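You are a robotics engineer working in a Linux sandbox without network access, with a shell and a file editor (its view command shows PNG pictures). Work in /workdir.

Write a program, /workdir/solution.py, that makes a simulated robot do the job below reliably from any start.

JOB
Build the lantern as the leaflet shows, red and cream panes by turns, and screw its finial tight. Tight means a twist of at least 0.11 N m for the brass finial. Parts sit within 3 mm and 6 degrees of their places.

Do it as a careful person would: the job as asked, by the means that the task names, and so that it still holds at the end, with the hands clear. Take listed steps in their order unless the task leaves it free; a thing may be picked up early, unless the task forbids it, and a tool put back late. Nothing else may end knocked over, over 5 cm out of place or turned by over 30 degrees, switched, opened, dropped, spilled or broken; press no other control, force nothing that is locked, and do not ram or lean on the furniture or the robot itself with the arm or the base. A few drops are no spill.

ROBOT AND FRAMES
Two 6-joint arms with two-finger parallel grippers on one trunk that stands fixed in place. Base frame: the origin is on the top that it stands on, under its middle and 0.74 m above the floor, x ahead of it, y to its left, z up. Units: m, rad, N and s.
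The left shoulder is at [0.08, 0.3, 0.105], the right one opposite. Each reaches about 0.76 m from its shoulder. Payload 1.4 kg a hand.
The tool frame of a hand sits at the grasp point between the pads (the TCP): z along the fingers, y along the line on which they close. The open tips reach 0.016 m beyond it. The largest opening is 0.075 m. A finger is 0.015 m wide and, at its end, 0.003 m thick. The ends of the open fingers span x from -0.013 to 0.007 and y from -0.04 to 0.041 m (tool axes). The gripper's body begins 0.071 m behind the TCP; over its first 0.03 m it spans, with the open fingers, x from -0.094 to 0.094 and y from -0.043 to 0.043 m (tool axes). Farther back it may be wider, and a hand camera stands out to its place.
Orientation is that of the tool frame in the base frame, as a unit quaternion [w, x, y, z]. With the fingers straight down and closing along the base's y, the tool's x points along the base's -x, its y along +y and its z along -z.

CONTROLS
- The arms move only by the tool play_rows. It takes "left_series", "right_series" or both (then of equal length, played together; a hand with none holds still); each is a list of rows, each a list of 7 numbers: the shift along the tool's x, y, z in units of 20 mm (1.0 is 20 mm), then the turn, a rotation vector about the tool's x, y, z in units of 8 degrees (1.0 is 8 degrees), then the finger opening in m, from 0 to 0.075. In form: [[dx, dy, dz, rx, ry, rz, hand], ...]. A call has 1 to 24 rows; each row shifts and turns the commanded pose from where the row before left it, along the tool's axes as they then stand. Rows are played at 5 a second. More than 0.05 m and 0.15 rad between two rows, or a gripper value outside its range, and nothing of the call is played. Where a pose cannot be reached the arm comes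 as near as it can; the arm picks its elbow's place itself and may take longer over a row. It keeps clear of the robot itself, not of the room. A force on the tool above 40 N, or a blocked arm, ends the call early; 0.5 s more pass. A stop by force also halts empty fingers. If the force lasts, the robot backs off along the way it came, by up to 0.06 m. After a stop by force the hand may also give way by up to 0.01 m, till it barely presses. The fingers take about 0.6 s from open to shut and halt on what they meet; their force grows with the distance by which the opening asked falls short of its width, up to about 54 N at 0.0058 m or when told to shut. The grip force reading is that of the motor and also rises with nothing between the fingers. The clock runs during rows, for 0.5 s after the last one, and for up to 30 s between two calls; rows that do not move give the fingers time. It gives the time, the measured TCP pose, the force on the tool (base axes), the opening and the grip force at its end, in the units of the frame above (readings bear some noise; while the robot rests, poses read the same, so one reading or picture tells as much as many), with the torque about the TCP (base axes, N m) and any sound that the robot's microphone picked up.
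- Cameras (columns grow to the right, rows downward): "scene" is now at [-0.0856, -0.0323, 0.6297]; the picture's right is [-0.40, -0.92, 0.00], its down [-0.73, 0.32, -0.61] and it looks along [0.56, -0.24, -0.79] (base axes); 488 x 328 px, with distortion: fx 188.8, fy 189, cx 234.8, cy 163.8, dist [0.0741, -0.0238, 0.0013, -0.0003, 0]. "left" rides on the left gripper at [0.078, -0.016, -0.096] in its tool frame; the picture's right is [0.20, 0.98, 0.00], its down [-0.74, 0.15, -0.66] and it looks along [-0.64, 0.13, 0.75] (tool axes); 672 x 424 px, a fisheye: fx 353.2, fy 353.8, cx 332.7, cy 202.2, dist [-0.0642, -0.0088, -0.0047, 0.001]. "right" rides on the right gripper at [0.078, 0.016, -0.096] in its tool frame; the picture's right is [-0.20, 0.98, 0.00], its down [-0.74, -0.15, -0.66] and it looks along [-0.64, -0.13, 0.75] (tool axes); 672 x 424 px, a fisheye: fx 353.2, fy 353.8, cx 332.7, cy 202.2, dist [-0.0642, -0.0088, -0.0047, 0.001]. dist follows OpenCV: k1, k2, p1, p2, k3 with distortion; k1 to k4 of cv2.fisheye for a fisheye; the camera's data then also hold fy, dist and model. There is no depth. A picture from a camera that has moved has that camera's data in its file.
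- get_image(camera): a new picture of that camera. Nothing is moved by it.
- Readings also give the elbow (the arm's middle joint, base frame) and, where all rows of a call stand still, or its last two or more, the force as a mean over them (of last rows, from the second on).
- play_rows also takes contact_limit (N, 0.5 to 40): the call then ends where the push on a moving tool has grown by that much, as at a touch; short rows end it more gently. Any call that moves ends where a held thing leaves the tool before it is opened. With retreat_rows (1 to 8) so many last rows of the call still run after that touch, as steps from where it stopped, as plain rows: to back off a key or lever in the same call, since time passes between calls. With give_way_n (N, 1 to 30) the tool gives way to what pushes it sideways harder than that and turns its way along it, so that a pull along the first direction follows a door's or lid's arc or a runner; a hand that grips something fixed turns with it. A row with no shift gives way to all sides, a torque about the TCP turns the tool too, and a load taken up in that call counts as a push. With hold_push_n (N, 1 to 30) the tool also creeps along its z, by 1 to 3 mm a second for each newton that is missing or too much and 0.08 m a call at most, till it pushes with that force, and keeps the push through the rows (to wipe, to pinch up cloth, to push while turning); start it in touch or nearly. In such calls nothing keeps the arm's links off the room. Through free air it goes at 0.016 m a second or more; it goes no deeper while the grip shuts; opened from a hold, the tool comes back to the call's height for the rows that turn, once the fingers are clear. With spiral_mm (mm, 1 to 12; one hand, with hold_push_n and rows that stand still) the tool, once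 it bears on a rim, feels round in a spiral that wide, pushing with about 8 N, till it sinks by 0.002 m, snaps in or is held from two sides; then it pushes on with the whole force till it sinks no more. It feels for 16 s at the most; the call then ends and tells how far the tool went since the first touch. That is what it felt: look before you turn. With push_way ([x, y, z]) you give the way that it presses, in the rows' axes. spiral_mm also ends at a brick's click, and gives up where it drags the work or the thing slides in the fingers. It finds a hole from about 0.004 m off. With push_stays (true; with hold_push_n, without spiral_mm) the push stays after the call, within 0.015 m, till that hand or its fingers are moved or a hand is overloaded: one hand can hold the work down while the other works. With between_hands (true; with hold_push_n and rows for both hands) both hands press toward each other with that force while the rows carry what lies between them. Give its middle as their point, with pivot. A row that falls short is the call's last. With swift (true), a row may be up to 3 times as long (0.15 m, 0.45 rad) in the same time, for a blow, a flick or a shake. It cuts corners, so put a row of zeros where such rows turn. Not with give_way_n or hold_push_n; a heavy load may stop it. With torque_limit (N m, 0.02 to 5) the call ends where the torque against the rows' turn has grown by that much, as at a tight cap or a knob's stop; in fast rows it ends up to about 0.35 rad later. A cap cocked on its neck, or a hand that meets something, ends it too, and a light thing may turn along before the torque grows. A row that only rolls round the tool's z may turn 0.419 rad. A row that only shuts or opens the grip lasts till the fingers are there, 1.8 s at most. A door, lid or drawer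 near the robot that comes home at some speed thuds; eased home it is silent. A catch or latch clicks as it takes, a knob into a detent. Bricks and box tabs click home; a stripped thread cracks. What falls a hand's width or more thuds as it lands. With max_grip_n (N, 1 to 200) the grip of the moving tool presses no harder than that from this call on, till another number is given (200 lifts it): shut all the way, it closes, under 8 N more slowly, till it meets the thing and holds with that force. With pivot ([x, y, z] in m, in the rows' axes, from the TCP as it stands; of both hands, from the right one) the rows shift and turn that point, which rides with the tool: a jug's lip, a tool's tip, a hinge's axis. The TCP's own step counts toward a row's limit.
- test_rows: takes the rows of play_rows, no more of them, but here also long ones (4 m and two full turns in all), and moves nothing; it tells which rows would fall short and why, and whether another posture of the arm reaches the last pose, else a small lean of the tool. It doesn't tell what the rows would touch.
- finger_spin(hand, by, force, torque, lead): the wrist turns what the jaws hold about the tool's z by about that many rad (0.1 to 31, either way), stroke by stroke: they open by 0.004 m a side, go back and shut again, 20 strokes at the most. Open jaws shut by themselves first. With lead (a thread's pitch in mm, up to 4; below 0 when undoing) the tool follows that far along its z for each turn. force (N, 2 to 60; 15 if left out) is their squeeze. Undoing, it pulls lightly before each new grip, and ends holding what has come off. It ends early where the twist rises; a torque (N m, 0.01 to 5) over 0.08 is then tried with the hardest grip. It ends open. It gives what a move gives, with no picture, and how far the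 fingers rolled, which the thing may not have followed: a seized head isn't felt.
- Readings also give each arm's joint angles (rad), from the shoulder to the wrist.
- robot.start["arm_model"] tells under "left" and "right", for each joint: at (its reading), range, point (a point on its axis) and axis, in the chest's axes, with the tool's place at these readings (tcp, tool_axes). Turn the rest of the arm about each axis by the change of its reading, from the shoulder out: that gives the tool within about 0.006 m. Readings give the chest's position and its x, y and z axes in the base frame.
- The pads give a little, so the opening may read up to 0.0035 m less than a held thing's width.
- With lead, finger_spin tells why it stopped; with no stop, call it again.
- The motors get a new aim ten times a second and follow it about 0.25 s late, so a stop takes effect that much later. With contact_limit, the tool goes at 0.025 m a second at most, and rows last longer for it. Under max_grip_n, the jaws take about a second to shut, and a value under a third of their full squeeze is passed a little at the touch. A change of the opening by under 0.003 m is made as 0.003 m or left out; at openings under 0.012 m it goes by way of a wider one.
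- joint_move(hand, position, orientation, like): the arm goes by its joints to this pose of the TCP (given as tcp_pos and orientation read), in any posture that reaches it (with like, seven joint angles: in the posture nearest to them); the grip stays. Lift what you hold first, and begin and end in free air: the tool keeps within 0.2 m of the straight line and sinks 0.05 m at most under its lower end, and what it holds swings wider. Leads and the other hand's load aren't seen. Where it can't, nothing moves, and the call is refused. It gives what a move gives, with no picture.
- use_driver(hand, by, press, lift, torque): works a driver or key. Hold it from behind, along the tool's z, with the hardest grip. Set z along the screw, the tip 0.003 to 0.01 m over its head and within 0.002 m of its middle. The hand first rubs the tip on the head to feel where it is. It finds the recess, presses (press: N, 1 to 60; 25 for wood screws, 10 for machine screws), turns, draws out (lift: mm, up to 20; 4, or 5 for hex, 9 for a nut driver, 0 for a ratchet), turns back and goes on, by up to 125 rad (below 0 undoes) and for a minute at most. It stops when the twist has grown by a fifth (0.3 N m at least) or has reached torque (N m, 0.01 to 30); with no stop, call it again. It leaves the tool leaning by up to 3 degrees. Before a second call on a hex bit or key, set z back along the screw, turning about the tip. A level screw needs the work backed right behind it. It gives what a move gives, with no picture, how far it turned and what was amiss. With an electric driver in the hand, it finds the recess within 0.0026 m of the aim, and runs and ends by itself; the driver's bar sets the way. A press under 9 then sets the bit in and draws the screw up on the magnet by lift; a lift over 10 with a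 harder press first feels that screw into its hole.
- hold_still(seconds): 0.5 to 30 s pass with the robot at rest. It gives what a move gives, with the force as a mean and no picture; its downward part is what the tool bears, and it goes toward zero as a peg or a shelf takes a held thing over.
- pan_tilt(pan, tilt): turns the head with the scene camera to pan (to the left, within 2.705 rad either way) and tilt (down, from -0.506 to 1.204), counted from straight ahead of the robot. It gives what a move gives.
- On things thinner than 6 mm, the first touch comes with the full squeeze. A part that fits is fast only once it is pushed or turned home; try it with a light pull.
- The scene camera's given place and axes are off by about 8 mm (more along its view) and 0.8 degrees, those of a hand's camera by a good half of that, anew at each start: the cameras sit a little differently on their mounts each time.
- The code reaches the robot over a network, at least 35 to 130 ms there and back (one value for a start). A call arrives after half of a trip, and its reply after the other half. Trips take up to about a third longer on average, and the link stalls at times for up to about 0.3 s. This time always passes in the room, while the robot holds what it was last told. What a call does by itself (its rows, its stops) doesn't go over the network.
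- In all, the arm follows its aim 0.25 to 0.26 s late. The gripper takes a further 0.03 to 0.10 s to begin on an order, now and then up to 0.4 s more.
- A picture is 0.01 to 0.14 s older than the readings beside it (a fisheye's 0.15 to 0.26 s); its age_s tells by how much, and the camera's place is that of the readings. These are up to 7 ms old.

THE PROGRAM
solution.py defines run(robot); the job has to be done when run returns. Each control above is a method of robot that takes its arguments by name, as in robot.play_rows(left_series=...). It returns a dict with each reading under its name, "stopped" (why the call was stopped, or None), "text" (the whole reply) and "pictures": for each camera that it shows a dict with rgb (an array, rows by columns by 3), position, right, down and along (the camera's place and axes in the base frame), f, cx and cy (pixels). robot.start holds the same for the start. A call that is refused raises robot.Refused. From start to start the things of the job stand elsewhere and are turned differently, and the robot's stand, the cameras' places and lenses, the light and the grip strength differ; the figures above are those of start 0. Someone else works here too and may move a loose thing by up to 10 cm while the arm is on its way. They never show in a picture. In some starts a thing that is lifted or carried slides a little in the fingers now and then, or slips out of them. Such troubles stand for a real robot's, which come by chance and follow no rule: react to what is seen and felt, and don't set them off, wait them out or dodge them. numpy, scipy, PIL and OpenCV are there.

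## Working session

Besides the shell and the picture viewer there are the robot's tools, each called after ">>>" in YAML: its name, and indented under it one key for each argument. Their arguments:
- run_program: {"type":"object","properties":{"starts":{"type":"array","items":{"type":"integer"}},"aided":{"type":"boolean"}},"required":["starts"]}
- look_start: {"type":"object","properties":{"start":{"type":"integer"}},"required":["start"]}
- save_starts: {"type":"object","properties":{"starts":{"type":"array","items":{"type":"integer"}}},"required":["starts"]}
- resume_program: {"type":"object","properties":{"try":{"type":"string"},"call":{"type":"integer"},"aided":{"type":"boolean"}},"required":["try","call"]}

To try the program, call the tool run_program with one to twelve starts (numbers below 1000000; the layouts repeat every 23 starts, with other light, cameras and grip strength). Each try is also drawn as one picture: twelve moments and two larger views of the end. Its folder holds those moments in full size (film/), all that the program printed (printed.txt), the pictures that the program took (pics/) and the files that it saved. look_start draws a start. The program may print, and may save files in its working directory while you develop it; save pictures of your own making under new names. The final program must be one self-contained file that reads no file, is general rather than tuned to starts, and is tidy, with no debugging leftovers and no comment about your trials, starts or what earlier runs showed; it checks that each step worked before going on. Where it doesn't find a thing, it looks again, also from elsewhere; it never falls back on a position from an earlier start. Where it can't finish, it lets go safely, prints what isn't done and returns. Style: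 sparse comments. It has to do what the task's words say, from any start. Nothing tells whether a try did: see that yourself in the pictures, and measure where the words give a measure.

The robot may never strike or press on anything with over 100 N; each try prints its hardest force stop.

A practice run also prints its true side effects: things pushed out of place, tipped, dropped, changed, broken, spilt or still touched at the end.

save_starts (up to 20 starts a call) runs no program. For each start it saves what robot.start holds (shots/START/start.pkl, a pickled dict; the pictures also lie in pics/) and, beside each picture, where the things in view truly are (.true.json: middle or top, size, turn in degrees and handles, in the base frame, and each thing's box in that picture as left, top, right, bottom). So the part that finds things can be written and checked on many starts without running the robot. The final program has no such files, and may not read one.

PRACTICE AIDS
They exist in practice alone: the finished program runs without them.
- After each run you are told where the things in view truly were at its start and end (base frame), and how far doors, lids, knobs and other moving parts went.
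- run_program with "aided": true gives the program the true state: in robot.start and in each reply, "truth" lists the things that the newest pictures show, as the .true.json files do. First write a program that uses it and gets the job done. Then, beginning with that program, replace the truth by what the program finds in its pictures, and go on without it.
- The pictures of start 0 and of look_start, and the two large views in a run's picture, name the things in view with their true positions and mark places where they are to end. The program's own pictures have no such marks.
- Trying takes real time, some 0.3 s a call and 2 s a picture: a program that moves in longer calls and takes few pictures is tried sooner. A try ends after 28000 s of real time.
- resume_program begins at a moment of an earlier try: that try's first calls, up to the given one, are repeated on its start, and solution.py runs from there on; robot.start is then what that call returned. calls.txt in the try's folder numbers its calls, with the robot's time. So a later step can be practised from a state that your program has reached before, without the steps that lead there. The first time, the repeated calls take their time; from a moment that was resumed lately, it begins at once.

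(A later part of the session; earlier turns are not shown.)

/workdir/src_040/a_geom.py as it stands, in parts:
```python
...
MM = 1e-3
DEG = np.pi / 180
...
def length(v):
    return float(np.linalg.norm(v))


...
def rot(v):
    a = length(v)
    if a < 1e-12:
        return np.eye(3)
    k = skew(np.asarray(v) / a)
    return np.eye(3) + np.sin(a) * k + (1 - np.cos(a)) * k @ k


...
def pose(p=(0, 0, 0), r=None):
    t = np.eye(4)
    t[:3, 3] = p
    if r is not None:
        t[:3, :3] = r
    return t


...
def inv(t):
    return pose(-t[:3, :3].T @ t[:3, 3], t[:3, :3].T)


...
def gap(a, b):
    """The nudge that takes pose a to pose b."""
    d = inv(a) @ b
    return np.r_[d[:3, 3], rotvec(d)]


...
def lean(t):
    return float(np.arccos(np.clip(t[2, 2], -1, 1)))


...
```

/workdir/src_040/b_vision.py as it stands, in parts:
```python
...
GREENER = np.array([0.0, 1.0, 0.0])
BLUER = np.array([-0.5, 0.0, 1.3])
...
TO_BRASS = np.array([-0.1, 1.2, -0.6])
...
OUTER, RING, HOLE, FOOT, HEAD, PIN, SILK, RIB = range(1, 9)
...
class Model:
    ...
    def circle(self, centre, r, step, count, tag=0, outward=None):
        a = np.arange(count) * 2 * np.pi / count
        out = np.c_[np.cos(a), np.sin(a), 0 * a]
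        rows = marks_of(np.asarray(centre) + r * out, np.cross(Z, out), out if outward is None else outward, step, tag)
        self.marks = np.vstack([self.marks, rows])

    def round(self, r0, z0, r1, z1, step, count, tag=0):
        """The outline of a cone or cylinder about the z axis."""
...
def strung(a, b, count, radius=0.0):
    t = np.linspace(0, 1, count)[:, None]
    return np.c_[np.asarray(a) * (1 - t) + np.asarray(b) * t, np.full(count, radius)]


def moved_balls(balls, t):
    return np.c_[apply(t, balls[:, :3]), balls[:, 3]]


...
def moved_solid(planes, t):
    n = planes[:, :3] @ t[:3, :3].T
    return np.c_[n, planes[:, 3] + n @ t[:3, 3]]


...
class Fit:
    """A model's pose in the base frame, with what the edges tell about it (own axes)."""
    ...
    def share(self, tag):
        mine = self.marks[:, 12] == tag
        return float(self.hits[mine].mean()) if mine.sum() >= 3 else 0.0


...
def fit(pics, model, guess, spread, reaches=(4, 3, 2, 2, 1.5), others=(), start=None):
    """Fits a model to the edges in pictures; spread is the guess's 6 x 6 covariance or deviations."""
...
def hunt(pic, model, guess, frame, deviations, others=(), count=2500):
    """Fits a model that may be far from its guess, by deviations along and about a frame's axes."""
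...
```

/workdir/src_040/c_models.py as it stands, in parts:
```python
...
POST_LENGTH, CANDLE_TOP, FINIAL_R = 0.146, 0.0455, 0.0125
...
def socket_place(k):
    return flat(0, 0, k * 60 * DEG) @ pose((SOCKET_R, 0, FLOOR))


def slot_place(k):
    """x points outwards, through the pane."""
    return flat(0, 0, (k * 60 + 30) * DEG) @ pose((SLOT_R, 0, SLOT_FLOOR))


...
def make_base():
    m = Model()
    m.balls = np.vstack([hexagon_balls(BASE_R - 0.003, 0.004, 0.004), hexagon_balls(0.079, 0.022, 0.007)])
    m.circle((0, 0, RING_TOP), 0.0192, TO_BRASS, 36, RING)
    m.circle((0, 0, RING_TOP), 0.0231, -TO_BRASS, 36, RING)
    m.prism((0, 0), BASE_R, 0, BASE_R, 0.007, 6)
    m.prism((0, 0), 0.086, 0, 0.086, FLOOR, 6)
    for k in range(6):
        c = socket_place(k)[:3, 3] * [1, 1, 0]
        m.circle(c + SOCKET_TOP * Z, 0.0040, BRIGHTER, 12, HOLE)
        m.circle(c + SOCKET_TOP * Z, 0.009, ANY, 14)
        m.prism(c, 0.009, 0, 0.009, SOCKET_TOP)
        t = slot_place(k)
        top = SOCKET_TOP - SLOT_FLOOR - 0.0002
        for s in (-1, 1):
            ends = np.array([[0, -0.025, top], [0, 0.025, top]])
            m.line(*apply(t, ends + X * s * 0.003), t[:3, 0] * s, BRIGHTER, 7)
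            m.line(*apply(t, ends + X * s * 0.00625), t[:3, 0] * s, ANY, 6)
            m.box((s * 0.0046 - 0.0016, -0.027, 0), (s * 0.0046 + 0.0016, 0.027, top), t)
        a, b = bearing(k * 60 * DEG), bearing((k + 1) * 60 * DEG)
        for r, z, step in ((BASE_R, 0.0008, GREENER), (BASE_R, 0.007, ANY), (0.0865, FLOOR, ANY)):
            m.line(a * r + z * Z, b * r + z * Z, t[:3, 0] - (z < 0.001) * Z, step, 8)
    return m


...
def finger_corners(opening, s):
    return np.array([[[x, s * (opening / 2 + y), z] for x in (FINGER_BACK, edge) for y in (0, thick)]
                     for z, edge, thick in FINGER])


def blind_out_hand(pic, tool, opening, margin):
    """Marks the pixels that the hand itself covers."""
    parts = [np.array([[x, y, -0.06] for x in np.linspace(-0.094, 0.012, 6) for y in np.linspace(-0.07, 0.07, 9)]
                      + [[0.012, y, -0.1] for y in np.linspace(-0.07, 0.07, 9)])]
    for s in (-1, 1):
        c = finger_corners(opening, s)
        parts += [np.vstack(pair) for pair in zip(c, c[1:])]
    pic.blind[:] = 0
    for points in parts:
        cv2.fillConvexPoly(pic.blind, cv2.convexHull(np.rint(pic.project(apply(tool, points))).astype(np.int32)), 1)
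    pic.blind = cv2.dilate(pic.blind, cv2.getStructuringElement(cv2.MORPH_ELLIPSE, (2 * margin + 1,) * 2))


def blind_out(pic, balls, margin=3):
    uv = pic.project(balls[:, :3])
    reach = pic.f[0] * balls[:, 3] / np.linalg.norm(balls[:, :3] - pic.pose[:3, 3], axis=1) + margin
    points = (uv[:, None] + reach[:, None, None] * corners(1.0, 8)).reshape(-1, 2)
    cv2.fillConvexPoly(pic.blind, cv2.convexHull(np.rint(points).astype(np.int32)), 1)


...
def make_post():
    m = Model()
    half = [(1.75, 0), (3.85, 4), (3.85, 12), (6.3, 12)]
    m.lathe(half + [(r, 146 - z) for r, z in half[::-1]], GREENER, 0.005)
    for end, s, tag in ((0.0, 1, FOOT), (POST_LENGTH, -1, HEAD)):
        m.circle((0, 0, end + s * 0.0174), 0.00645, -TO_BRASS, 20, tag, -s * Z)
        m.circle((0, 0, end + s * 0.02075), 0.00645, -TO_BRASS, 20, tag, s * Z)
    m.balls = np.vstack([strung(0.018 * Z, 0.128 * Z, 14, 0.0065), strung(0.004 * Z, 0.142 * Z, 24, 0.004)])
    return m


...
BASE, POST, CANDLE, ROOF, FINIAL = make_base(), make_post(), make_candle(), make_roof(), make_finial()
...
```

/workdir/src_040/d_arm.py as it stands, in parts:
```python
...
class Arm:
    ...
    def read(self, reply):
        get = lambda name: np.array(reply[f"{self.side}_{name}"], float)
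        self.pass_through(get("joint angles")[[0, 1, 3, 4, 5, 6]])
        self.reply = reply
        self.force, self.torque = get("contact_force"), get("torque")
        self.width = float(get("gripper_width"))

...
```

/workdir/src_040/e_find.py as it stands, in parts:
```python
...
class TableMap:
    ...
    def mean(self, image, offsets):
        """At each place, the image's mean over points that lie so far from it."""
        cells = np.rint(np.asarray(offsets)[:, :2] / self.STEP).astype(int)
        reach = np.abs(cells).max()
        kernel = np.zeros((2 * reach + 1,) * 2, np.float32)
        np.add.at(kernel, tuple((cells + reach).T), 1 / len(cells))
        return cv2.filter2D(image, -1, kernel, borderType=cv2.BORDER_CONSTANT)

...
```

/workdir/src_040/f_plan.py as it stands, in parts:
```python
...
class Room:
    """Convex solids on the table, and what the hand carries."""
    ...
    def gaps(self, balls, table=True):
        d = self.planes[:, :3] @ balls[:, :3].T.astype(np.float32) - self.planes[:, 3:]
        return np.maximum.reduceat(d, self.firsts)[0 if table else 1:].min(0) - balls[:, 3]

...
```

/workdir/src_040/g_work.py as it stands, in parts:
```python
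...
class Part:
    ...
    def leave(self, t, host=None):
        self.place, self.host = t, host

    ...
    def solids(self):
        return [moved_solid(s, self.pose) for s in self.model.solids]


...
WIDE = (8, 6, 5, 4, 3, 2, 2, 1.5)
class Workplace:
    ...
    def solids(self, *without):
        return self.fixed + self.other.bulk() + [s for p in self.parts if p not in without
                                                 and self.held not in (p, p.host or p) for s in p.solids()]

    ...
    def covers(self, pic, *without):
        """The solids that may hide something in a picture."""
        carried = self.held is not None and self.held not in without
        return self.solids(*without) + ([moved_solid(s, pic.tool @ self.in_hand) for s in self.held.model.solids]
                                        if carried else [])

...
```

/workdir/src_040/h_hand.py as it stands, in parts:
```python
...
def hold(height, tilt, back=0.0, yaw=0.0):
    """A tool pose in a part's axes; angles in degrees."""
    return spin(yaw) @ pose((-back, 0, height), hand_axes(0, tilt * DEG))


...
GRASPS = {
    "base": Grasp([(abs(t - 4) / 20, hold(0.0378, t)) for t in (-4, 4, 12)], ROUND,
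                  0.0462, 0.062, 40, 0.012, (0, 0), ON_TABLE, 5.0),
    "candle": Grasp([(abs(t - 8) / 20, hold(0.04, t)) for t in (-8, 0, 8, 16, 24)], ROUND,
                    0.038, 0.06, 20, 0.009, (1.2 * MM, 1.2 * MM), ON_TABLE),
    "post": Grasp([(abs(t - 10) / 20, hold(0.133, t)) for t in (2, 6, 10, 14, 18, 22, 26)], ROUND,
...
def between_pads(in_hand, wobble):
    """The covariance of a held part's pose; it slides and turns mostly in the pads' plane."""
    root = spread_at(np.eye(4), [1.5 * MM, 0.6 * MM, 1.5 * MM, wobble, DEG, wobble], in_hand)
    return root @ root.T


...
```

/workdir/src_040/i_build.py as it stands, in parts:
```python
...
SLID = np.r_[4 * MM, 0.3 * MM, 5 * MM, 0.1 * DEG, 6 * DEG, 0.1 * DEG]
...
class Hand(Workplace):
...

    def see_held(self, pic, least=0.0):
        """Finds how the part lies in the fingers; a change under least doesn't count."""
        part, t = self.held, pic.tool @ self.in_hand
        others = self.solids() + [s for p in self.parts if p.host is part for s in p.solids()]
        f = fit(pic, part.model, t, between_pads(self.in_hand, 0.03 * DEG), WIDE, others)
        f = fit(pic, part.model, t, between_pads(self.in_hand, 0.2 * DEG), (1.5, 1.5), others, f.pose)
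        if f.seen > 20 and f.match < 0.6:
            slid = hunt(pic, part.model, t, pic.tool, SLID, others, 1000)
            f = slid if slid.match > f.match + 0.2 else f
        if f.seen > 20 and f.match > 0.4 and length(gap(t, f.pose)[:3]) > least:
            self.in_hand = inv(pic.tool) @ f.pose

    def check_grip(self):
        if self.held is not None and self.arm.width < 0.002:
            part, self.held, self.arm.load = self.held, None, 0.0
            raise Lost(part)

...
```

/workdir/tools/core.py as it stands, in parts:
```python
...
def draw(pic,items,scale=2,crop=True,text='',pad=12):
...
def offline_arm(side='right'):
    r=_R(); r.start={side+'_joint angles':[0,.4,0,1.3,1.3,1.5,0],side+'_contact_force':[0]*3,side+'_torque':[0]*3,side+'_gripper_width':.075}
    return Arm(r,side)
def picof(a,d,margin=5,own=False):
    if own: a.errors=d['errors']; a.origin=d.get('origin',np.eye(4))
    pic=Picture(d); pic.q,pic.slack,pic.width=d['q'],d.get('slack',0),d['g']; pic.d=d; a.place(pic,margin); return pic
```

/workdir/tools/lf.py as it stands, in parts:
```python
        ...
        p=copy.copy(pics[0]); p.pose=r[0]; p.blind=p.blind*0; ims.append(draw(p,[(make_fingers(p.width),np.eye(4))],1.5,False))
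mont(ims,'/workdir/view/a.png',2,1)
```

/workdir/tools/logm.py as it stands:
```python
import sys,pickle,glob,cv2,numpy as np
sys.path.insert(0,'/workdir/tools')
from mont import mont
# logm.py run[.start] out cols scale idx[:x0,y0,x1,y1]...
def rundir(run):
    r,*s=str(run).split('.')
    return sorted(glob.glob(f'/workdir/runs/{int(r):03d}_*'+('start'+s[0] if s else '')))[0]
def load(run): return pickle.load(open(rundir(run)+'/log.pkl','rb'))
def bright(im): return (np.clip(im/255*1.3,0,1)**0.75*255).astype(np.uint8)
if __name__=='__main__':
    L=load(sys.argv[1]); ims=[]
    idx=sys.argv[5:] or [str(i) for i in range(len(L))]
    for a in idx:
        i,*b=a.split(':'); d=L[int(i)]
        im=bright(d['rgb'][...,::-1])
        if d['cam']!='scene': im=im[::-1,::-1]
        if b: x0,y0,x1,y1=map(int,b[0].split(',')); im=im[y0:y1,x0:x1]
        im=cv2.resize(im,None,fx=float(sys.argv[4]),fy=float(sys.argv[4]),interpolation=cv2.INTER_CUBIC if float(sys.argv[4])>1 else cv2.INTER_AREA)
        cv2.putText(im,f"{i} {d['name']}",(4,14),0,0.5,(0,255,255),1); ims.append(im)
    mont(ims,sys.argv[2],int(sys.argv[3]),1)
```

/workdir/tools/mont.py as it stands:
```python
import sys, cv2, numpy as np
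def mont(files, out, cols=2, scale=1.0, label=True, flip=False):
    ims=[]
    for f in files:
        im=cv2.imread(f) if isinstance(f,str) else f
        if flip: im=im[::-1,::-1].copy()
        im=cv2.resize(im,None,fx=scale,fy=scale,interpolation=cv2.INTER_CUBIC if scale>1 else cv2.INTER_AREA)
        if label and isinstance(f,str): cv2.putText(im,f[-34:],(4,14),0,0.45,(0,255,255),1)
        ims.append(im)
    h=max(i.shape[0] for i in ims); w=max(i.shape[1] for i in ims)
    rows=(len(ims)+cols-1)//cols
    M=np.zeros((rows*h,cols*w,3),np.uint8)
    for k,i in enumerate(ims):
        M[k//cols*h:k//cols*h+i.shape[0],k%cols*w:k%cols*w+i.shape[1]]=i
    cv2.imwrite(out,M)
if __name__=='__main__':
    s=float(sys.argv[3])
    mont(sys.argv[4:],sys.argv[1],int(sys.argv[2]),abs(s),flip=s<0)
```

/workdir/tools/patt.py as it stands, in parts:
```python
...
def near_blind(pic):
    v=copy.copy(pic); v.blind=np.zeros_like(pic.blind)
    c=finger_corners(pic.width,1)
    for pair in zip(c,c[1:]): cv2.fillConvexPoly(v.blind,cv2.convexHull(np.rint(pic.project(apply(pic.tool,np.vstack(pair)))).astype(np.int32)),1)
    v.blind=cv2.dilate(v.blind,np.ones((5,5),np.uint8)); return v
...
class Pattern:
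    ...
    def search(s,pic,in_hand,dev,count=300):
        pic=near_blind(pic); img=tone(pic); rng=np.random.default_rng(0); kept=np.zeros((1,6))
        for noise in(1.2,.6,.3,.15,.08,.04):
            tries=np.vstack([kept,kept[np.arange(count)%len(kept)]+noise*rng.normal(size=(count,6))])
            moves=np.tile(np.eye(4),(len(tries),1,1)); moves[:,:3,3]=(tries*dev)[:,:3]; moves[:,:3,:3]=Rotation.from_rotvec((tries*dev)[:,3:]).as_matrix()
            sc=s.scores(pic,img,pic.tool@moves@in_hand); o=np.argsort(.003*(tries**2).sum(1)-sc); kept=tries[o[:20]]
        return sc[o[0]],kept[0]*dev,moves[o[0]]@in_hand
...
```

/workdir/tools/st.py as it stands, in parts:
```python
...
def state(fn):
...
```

```bash
cd /workdir && cat > tools/fake.py <<'E'
import sys; sys.path.insert(0,'/workdir/tools')
from st import *
import time
U=np.r_[[MM]*3,[DEG]*3]; rng=np.random.default_rng(1); S=collections.defaultdict(list)
for run in sys.argv[2:]:
    L=load(run); d0=rundir(run); R=pickle.load(open(d0+'/rec.pkl','rb'))
    cs=sorted(int(f.split('_c')[-1][:-4]) for f in glob.glob(d0+'/state_c*.pkl'))
    import re
    call={}; c=0
    for l in open(d0+'/trace.txt'):
        m=re.search(r' c(\d+)',l)
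        if l.startswith('TAKE'): c=int(m[1])
        m=re.match(r'  held (\d+)',l)
        if m: call[int(m[1])]=c
    for i,d in enumerate(L):
        if d['name'].startswith('put') and d['name'][4:] in sys.argv[1].split(',') and L[i-1]['name'].startswith('take') and i in call:
            name=d['name'][4:]; w=state(d0+'/state_c%d.pkl'%max(x for x in cs if x<=call[i]))
            pic=picof(w.arm,d,4,own=True); fs=[f for f in d['fits'] if f['model']==name.upper()]
            ref=max(fs,key=lambda f:f['match']); part=min((p for p in w.parts if p.name==name and p.host is None),key=lambda p:0)
            w.held=part; true=inv(pic.tool)@fs[0]['guess']; w.arm.q=d['q']
            for g in d['fits']:
                if g['model']=='?': w.base.leave(g['pose'])
            out=[]
            for k in range(4):
                mv=np.zeros(6) if k==0 else np.r_[rng.uniform(-4,4)*MM,0,-rng.uniform(2,10)*MM,0,rng.uniform(-8,8)*DEG,0]
                w.in_hand=pose(mv[:3],rot(mv[3:]))@true; t0=time.time(); w.see_held(pic,1.5*MM)
                e=inv(true)@w.in_hand; e=(length(e[:2,3])/MM,e[2,3]/MM,lean(e)/DEG); S[name,k>0].append(e); out.append('%.1f/%.1f/%.1f'%e)
            if max(float(o.split('/')[0]) for o in out)>2.5: print(run,i,name,'%.2f'%ref['match'],out)
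for k,v in S.items(): print(k,len(v),'lateral,z,tilt 50/80/95%',np.percentile(np.abs(v),[50,80,95],axis=0).T.round(1).tolist())
E
time python3 tools/fake.py post,candle,roof,finial 040.3 040.24 040.15 040.14
```

```text
040.3 49 post 0.58 ['0.0/0.0/0.0', '3.0/5.0/0.9', '5.0/7.5/3.7', '14.1/4.5/5.4']
040.3 55 post 0.63 ['0.0/0.0/0.0', '10.6/6.4/4.0', '3.1/6.6/1.0', '4.5/0.6/2.1']
040.3 61 post 0.58 ['0.0/0.0/0.0', '8.0/-5.0/1.0', '3.9/8.0/0.4', '0.4/-0.7/0.4']
040.3 116 finial 0.76 ['0.0/0.0/0.0', '3.2/0.0/2.3', '1.2/-0.3/3.0', '1.2/-0.3/3.1']
040.24 62 post 0.59 ['0.0/0.0/0.0', '0.4/7.3/0.7', '11.3/8.5/3.6', '2.2/5.8/1.2']
040.24 68 post 0.47 ['0.0/0.0/0.0', '10.0/4.6/3.5', '0.2/1.0/0.5', '16.4/7.3/4.7']
040.24 74 post 0.55 ['0.0/0.0/0.0', '7.0/1.0/3.3', '5.5/3.9/4.4', '6.6/1.9/3.8']
040.15 31 post 0.74 ['0.0/0.0/0.0', '1.5/3.5/0.2', '4.0/5.3/3.1', '2.7/6.3/0.4']
040.15 43 post 0.78 ['0.0/0.0/0.0', '3.9/6.6/1.1', '0.1/0.9/0.4', '0.4/1.2/0.4']
040.15 49 post 0.53 ['0.0/0.0/0.0', '2.7/3.8/0.3', '4.5/8.4/1.7', '8.0/7.3/1.6']
040.15 55 post 0.33 ['0.0/0.0/0.0', '9.5/8.8/4.0', '0.0/10.2/0.6', '7.5/5.8/1.8']
040.15 61 post 0.47 ['0.0/0.0/0.0', '3.8/4.6/2.8', '18.0/4.2/7.2', '14.2/7.2/5.7']
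040.14 49 post 0.79 ['0.0/0.0/0.0', '3.7/3.0/2.9', '1.2/2.6/1.2', '3.2/5.3/3.4']
040.14 61 post 0.68 ['0.0/0.0/0.0', '3.5/4.6/3.4', '3.6/2.9/2.8', '2.0/4.7/1.2']
040.14 67 post 0.71 ['0.0/0.0/0.0', '1.2/7.4/0.3', '3.3/3.9/3.1', '2.9/4.9/3.4']
040.14 73 post 0.49 ['0.0/0.0/0.0', '2.4/6.5/1.4', '2.7/5.9/3.6', '19.4/8.6/6.6']
040.14 79 post 0.51 ['0.0/0.0/0.0', '9.3/7.6/5.4', '6.4/-1.1/2.2', '2.1/9.1/2.4']
040.14 160 finial 0.87 ['0.0/0.0/0.0', '6.0/-0.3/5.9', '1.2/-0.1/0.4', '0.2/0.1/0.5']
('candle', False) 4 lateral,z,tilt 50/80/95% [[0.0, 0.0, 0.0], [0.0, 0.0, 0.0], [0.0, 0.0, 0.0]]
('candle', True) 12 lateral,z,tilt 50/80/95% [[0.4, 0.6, 1.3], [0.4, 1.9, 2.2], [0.6, 4.1, 5.5]]
('post', False) 24 lateral,z,tilt 50/80/95% [[0.0, 0.0, 0.0], [0.0, 0.0, 0.0], [0.0, 0.0, 0.0]]
('post', True) 72 lateral,z,tilt 50/80/95% [[2.5, 6.5, 14.1], [4.5, 7.2, 8.6], [1.2, 3.4, 5.4]]
('roof', False) 4 lateral,z,tilt 50/80/95% [[0.0, 0.0, 0.0], [0.0, 0.0, 0.0], [0.0, 0.0, 0.0]]
('roof', True) 12 lateral,z,tilt 50/80/95% [[0.3, 0.6, 0.8], [0.1, 0.2, 0.2], [0.2, 0.2, 0.3]]
('finial', False) 3 lateral,z,tilt 50/80/95% [[0.0, 0.0, 0.0], [0.0, 0.0, 0.0], [0.0, 0.0, 0.0]]
('finial', True) 9 lateral,z,tilt 50/80/95% [[1.2, 2.2, 4.9], [0.2, 0.3, 0.3], [2.2, 3.0, 4.8]]
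real	0m24.225s
user	0m23.299s
sys	0m0.694s
```

```bash
cd /workdir && cat > /tmp/t2.py <<'E'
import sys; sys.path.insert(0,'/workdir/tools')
from core import *
ims=[]
for run in sys.argv[1:]:
    L=load(run)
    for i in [i for i,d in enumerate(L) if d['name']=='put post' and L[i-1]['name']=='take post']:
        d=L[i]; p=picof(offline_arm(),d,4,own=True); f=[f for f in d['fits'] if f['model']=='POST'][1]
        im=draw(p,[Fit(f['pose'],0,0,0,0,f['marks'].astype(float),f['hits'])],1.9,False)[int(170*1.9):,int(305*1.9):int(385*1.9)]
        im=np.ascontiguousarray(im); cv2.putText(im,f'{run} {i} %.2f'%f['match'],(2,12),0,.4,(0,255,255),1); ims.append(im)
mont(ims,'/workdir/view/a.png',9,1)
E
python3 /tmp/t2.py 040.24 040.15 040.14
```

```text
(no output)
```

View /workdir/view/a.png

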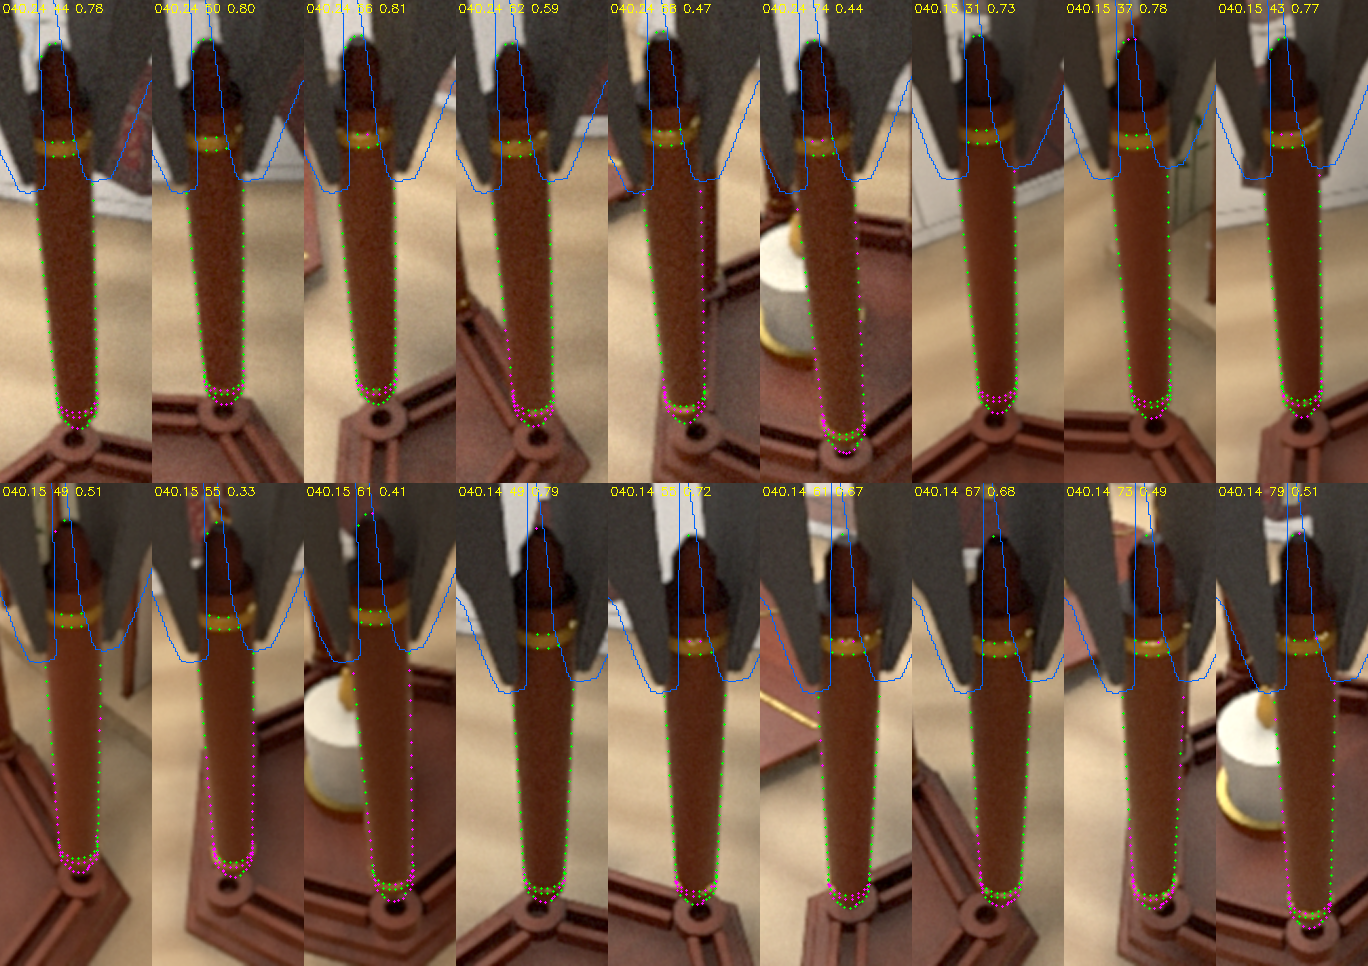

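```bash
cd /workdir && cat > /tmp/t6.py <<'E'
import sys; sys.path.insert(0,'/workdir/tools')
from st import *
from patt import near_blind
import core
def post_with(step):
    g=core.GREENER; core.GREENER=step; m=make_post(); core.GREENER=g; return m
steps={'green':GREENER,'blue':BLUER,'mix':np.array([-.3,.4,.9]),'mix2':np.array([-.6,.3,1.2])}
S=collections.defaultdict(list)
for run in sys.argv[1:]:
    L=load(run)
    for i,d in enumerate(L):
        fs=[f for f in d.get('fits',[]) if f['model']=='POST']
        if not fs: continue
        p=picof(offline_arm(),d,4,own=True); held=d['g']<.02
        if held: p=near_blind(p)
        t=max(fs[:2],key=lambda f:f['match'])['pose']
        for n,s in steps.items():
            f=fit(p,post_with(s),t,between_pads(inv(p.tool)@t,.2*DEG) if held else GRASPS['post'].spread,(3,2,2,1.5))
            S[d['name'],held,n].append((f.match,f.share(OUTER),f.share(HEAD),f.share(FOOT),*(gap(t,f.pose)[:3]/MM)[2:],length(gap(t,f.pose)[:2])/MM))
for k,v in sorted(S.items()): print(k,len(v),np.mean(v,0).round(2),np.min(v,0).round(2))
w=state('/workdir/runs/040_start3/state_c%d.pkl'%sorted(int(f.split('_c')[-1][:-4]) for f in glob.glob('/workdir/runs/040_start3/state_c*.pkl'))[10])
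sol=[moved_solid(s,socket_place(k)) for k in range(6) for s in POST.solids]
for tilt in(0,5,10,15,20,25):
    out=[]
    for h,b in((.122,.004),(.116,.004),(.116,.011),(.112,.011),(.108,.011),(.112,.014),(.108,.014)):
        t=slot_place(0)@hold(h,tilt,b,90)
        out.append(min(Room(w.arm,sol,None,o).gaps(moved_balls(dense,t)).min() for o in(.005,.011) for dense in[np.vstack([strung(a,b_,30) for s in(-1,1) for c in[finger_corners(o,s)] for i in range(1,7) for a,b_ in zip(c[i-1],c[i])])]))
    print(tilt,(np.array(out)/MM).round(1))
E
python3 /tmp/t6.py 040.3 040.24 040.15 040.14
```

```text
('put post', True, 'blue') 48 [0.66 0.74 0.69 0.43 0.05 0.24] [ 0.37  0.28  0.5   0.12 -0.56  0.02]
('put post', True, 'green') 48 [0.62 0.66 0.69 0.44 0.14 0.17] [ 0.36  0.3   0.5   0.17 -0.21  0.01]
('put post', True, 'mix') 48 [0.64 0.71 0.69 0.43 0.11 0.17] [ 0.36  0.28  0.5   0.17 -0.51  0.  ]
('put post', True, 'mix2') 48 [0.66 0.74 0.69 0.44 0.05 0.22] [ 0.37  0.26  0.5   0.17 -0.56  0.  ]
('take post', False, 'blue') 48 [ 0.73  0.83  0.64  0.49 -0.17  0.35] [ 0.6   0.66  0.42  0.33 -0.81  0.04]
('take post', False, 'green') 48 [ 0.73  0.83  0.65  0.49 -0.16  0.38] [ 0.58  0.64  0.46  0.29 -1.03  0.04]
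('take post', False, 'mix') 48 [ 0.74  0.85  0.64  0.49 -0.15  0.38] [ 0.59  0.69  0.42  0.33 -0.87  0.02]
('take post', False, 'mix2') 48 [ 0.74  0.84  0.64  0.5  -0.18  0.36] [ 0.61  0.67  0.42  0.33 -0.86  0.02]
('take post', True, 'blue') 24 [ 0.68  0.73  0.73  0.51 -0.07  0.19] [ 0.57  0.58  0.5   0.29 -0.49  0.06]
('take post', True, 'green') 24 [ 0.69  0.74  0.74  0.52 -0.01  0.14] [ 0.55  0.58  0.56  0.38 -0.37  0.05]
('take post', True, 'mix') 24 [ 0.69  0.74  0.74  0.53 -0.05  0.13] [ 0.56  0.58  0.5   0.38 -0.37  0.04]
('take post', True, 'mix2') 24 [ 0.69  0.74  0.74  0.51 -0.09  0.17] [ 0.58  0.61  0.5   0.29 -0.53  0.05]
0 [-0.5 -1.1 -0.7 -1.2 -1.8 -1.2 -1.2]
5 [ 1.9 -0.6  1.4 -0.4 -1.2  0.5 -0.9]
10 [4.1 1.6 4.9 2.7 0.7 3.8 1.9]
15 [6.3 4.5 4.9 4.1 3.3 2.2 1.4]
20 [ 8.8  7.   3.1  2.3  1.2  0.4 -0.6]
25 [ 7.2  5.3  1.   0.1 -0.9 -1.3 -2.4]
```

```bash
cd /workdir && python3 - <<'E'
import re
s=open('src/c_models.py').read()
s=s.replace('''def blind_out_hand(pic, tool, opening, margin):
    """Marks the pixels that the hand itself covers."""''','''def blind_out_hand(pic, tool, opening, margin, fingers=(-1, 1)):
    """Marks the pixels that the hand itself covers."""''')
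s=s.replace('''    for s in (-1, 1):
        c = finger_corners(opening, s)
        parts += [np.vstack(pair) for pair in zip(c, c[1:])]
    pic.blind[:] = 0
''','''    for s in fingers:
        c = finger_corners(opening, s)
        parts += [np.vstack(pair) for pair in zip(c, c[1:])]
    pic.blind = np.zeros_like(pic.blind)
''')
s=s.replace('''def blind_out(pic, balls''','''def between_fingers(pic):
    """The picture as it shows a held part, which stands in front of the far finger."""
    view = copy.copy(pic)
    blind_out_hand(view, pic.tool, pic.width, 3, (1,))
    return view


def blind_out(pic, balls''')
s=s.replace('''half[::-1]], GREENER, 0.005)
    for end, s, tag in ((0.0, 1, FOOT), (POST_LENGTH, -1, HEAD)):
        m.circle((0, 0, end + s * 0.0174), 0.00645, -TO_BRASS, 20, tag, -s * Z)
        m.circle((0, 0, end + s * 0.02075), 0.00645, -TO_BRASS, 20, tag, s * Z)
''','''half[::-1]], BLUER + 0.3 * GREENER, 0.005)
    for end, s, tag in ((0.0, 1, FOOT), (POST_LENGTH, -1, HEAD)):
        m.circle((0, 0, end + s * 0.0174), 0.00645, -TO_BRASS, 20, tag, -s * Z)
        m.circle((0, 0, end + s * 0.02075), 0.00645, -TO_BRASS, 20, tag, s * Z)
''')
open('src/c_models.py','w').write(s)
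s=open('src/i_build.py').read()
a=s.index('    def see_held'); b=s.index('    def check_grip')
s=s[:a]+'''    def see_held(self, pic, least=0.0):
        """Finds how the part lies in the fingers; a change under least doesn't count."""
        part, t, pic = self.held, pic.tool @ self.in_hand, between_fingers(pic)
        others = self.solids() + [s for p in self.parts if p.host is part for s in p.solids()]
        f = fit(pic, part.model, t, between_pads(self.in_hand, 0.03 * DEG), WIDE, others)
        f = fit(pic, part.model, t, between_pads(self.in_hand, 0.2 * DEG), (1.5, 1.5), others, f.pose)
        slid = hunt(pic, part.model, t, pic.tool, SLID, others, 1000)
        f = slid if slid.match > f.match + 0.08 else f
        if f.seen > 20 and f.match > 0.3 and length(gap(t, f.pose)[:3]) > least:
            self.in_hand = inv(pic.tool) @ f.pose

'''+s[b:]
open('src/i_build.py','w').write(s)
E
time python3 tools/fake.py post,candle,roof,finial 040.3 040.24 040.15 040.14
```

```text
040.3 116 finial 0.76 ['0.0/0.0/0.0', '2.7/-0.0/2.1', '1.7/-0.4/1.0', '4.6/0.0/3.4']
040.24 74 post 0.55 ['0.0/0.0/0.0', '0.2/-0.1/0.1', '6.0/2.2/3.9', '6.2/1.6/3.5']
040.15 61 post 0.47 ['0.0/0.0/0.0', '3.8/4.6/2.8', '18.0/2.5/6.8', '0.9/-1.3/0.3']
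('candle', False) 4 lateral,z,tilt 50/80/95% [[0.0, 0.0, 0.0], [0.0, 0.0, 0.0], [0.0, 0.0, 0.0]]
('candle', True) 12 lateral,z,tilt 50/80/95% [[0.4, 0.5, 0.6], [0.4, 0.6, 1.0], [0.5, 1.6, 2.5]]
('post', False) 24 lateral,z,tilt 50/80/95% [[0.0, 0.0, 0.0], [0.0, 0.0, 0.0], [0.0, 0.0, 0.0]]
('post', True) 72 lateral,z,tilt 50/80/95% [[0.5, 1.0, 2.9], [0.8, 2.2, 3.9], [0.4, 0.7, 1.9]]
('roof', False) 4 lateral,z,tilt 50/80/95% [[0.0, 0.0, 0.0], [0.0, 0.0, 0.0], [0.0, 0.0, 0.0]]
('roof', True) 12 lateral,z,tilt 50/80/95% [[0.3, 0.6, 0.8], [0.1, 0.2, 0.2], [0.2, 0.2, 0.2]]
('finial', False) 3 lateral,z,tilt 50/80/95% [[0.0, 0.0, 0.0], [0.0, 0.0, 0.0], [0.0, 0.0, 0.0]]
('finial', True) 9 lateral,z,tilt 50/80/95% [[1.3, 2.1, 3.9], [0.1, 0.2, 0.3], [0.7, 1.9, 2.9]]
real	0m56.230s
user	0m55.081s
sys	0m1.686s
```

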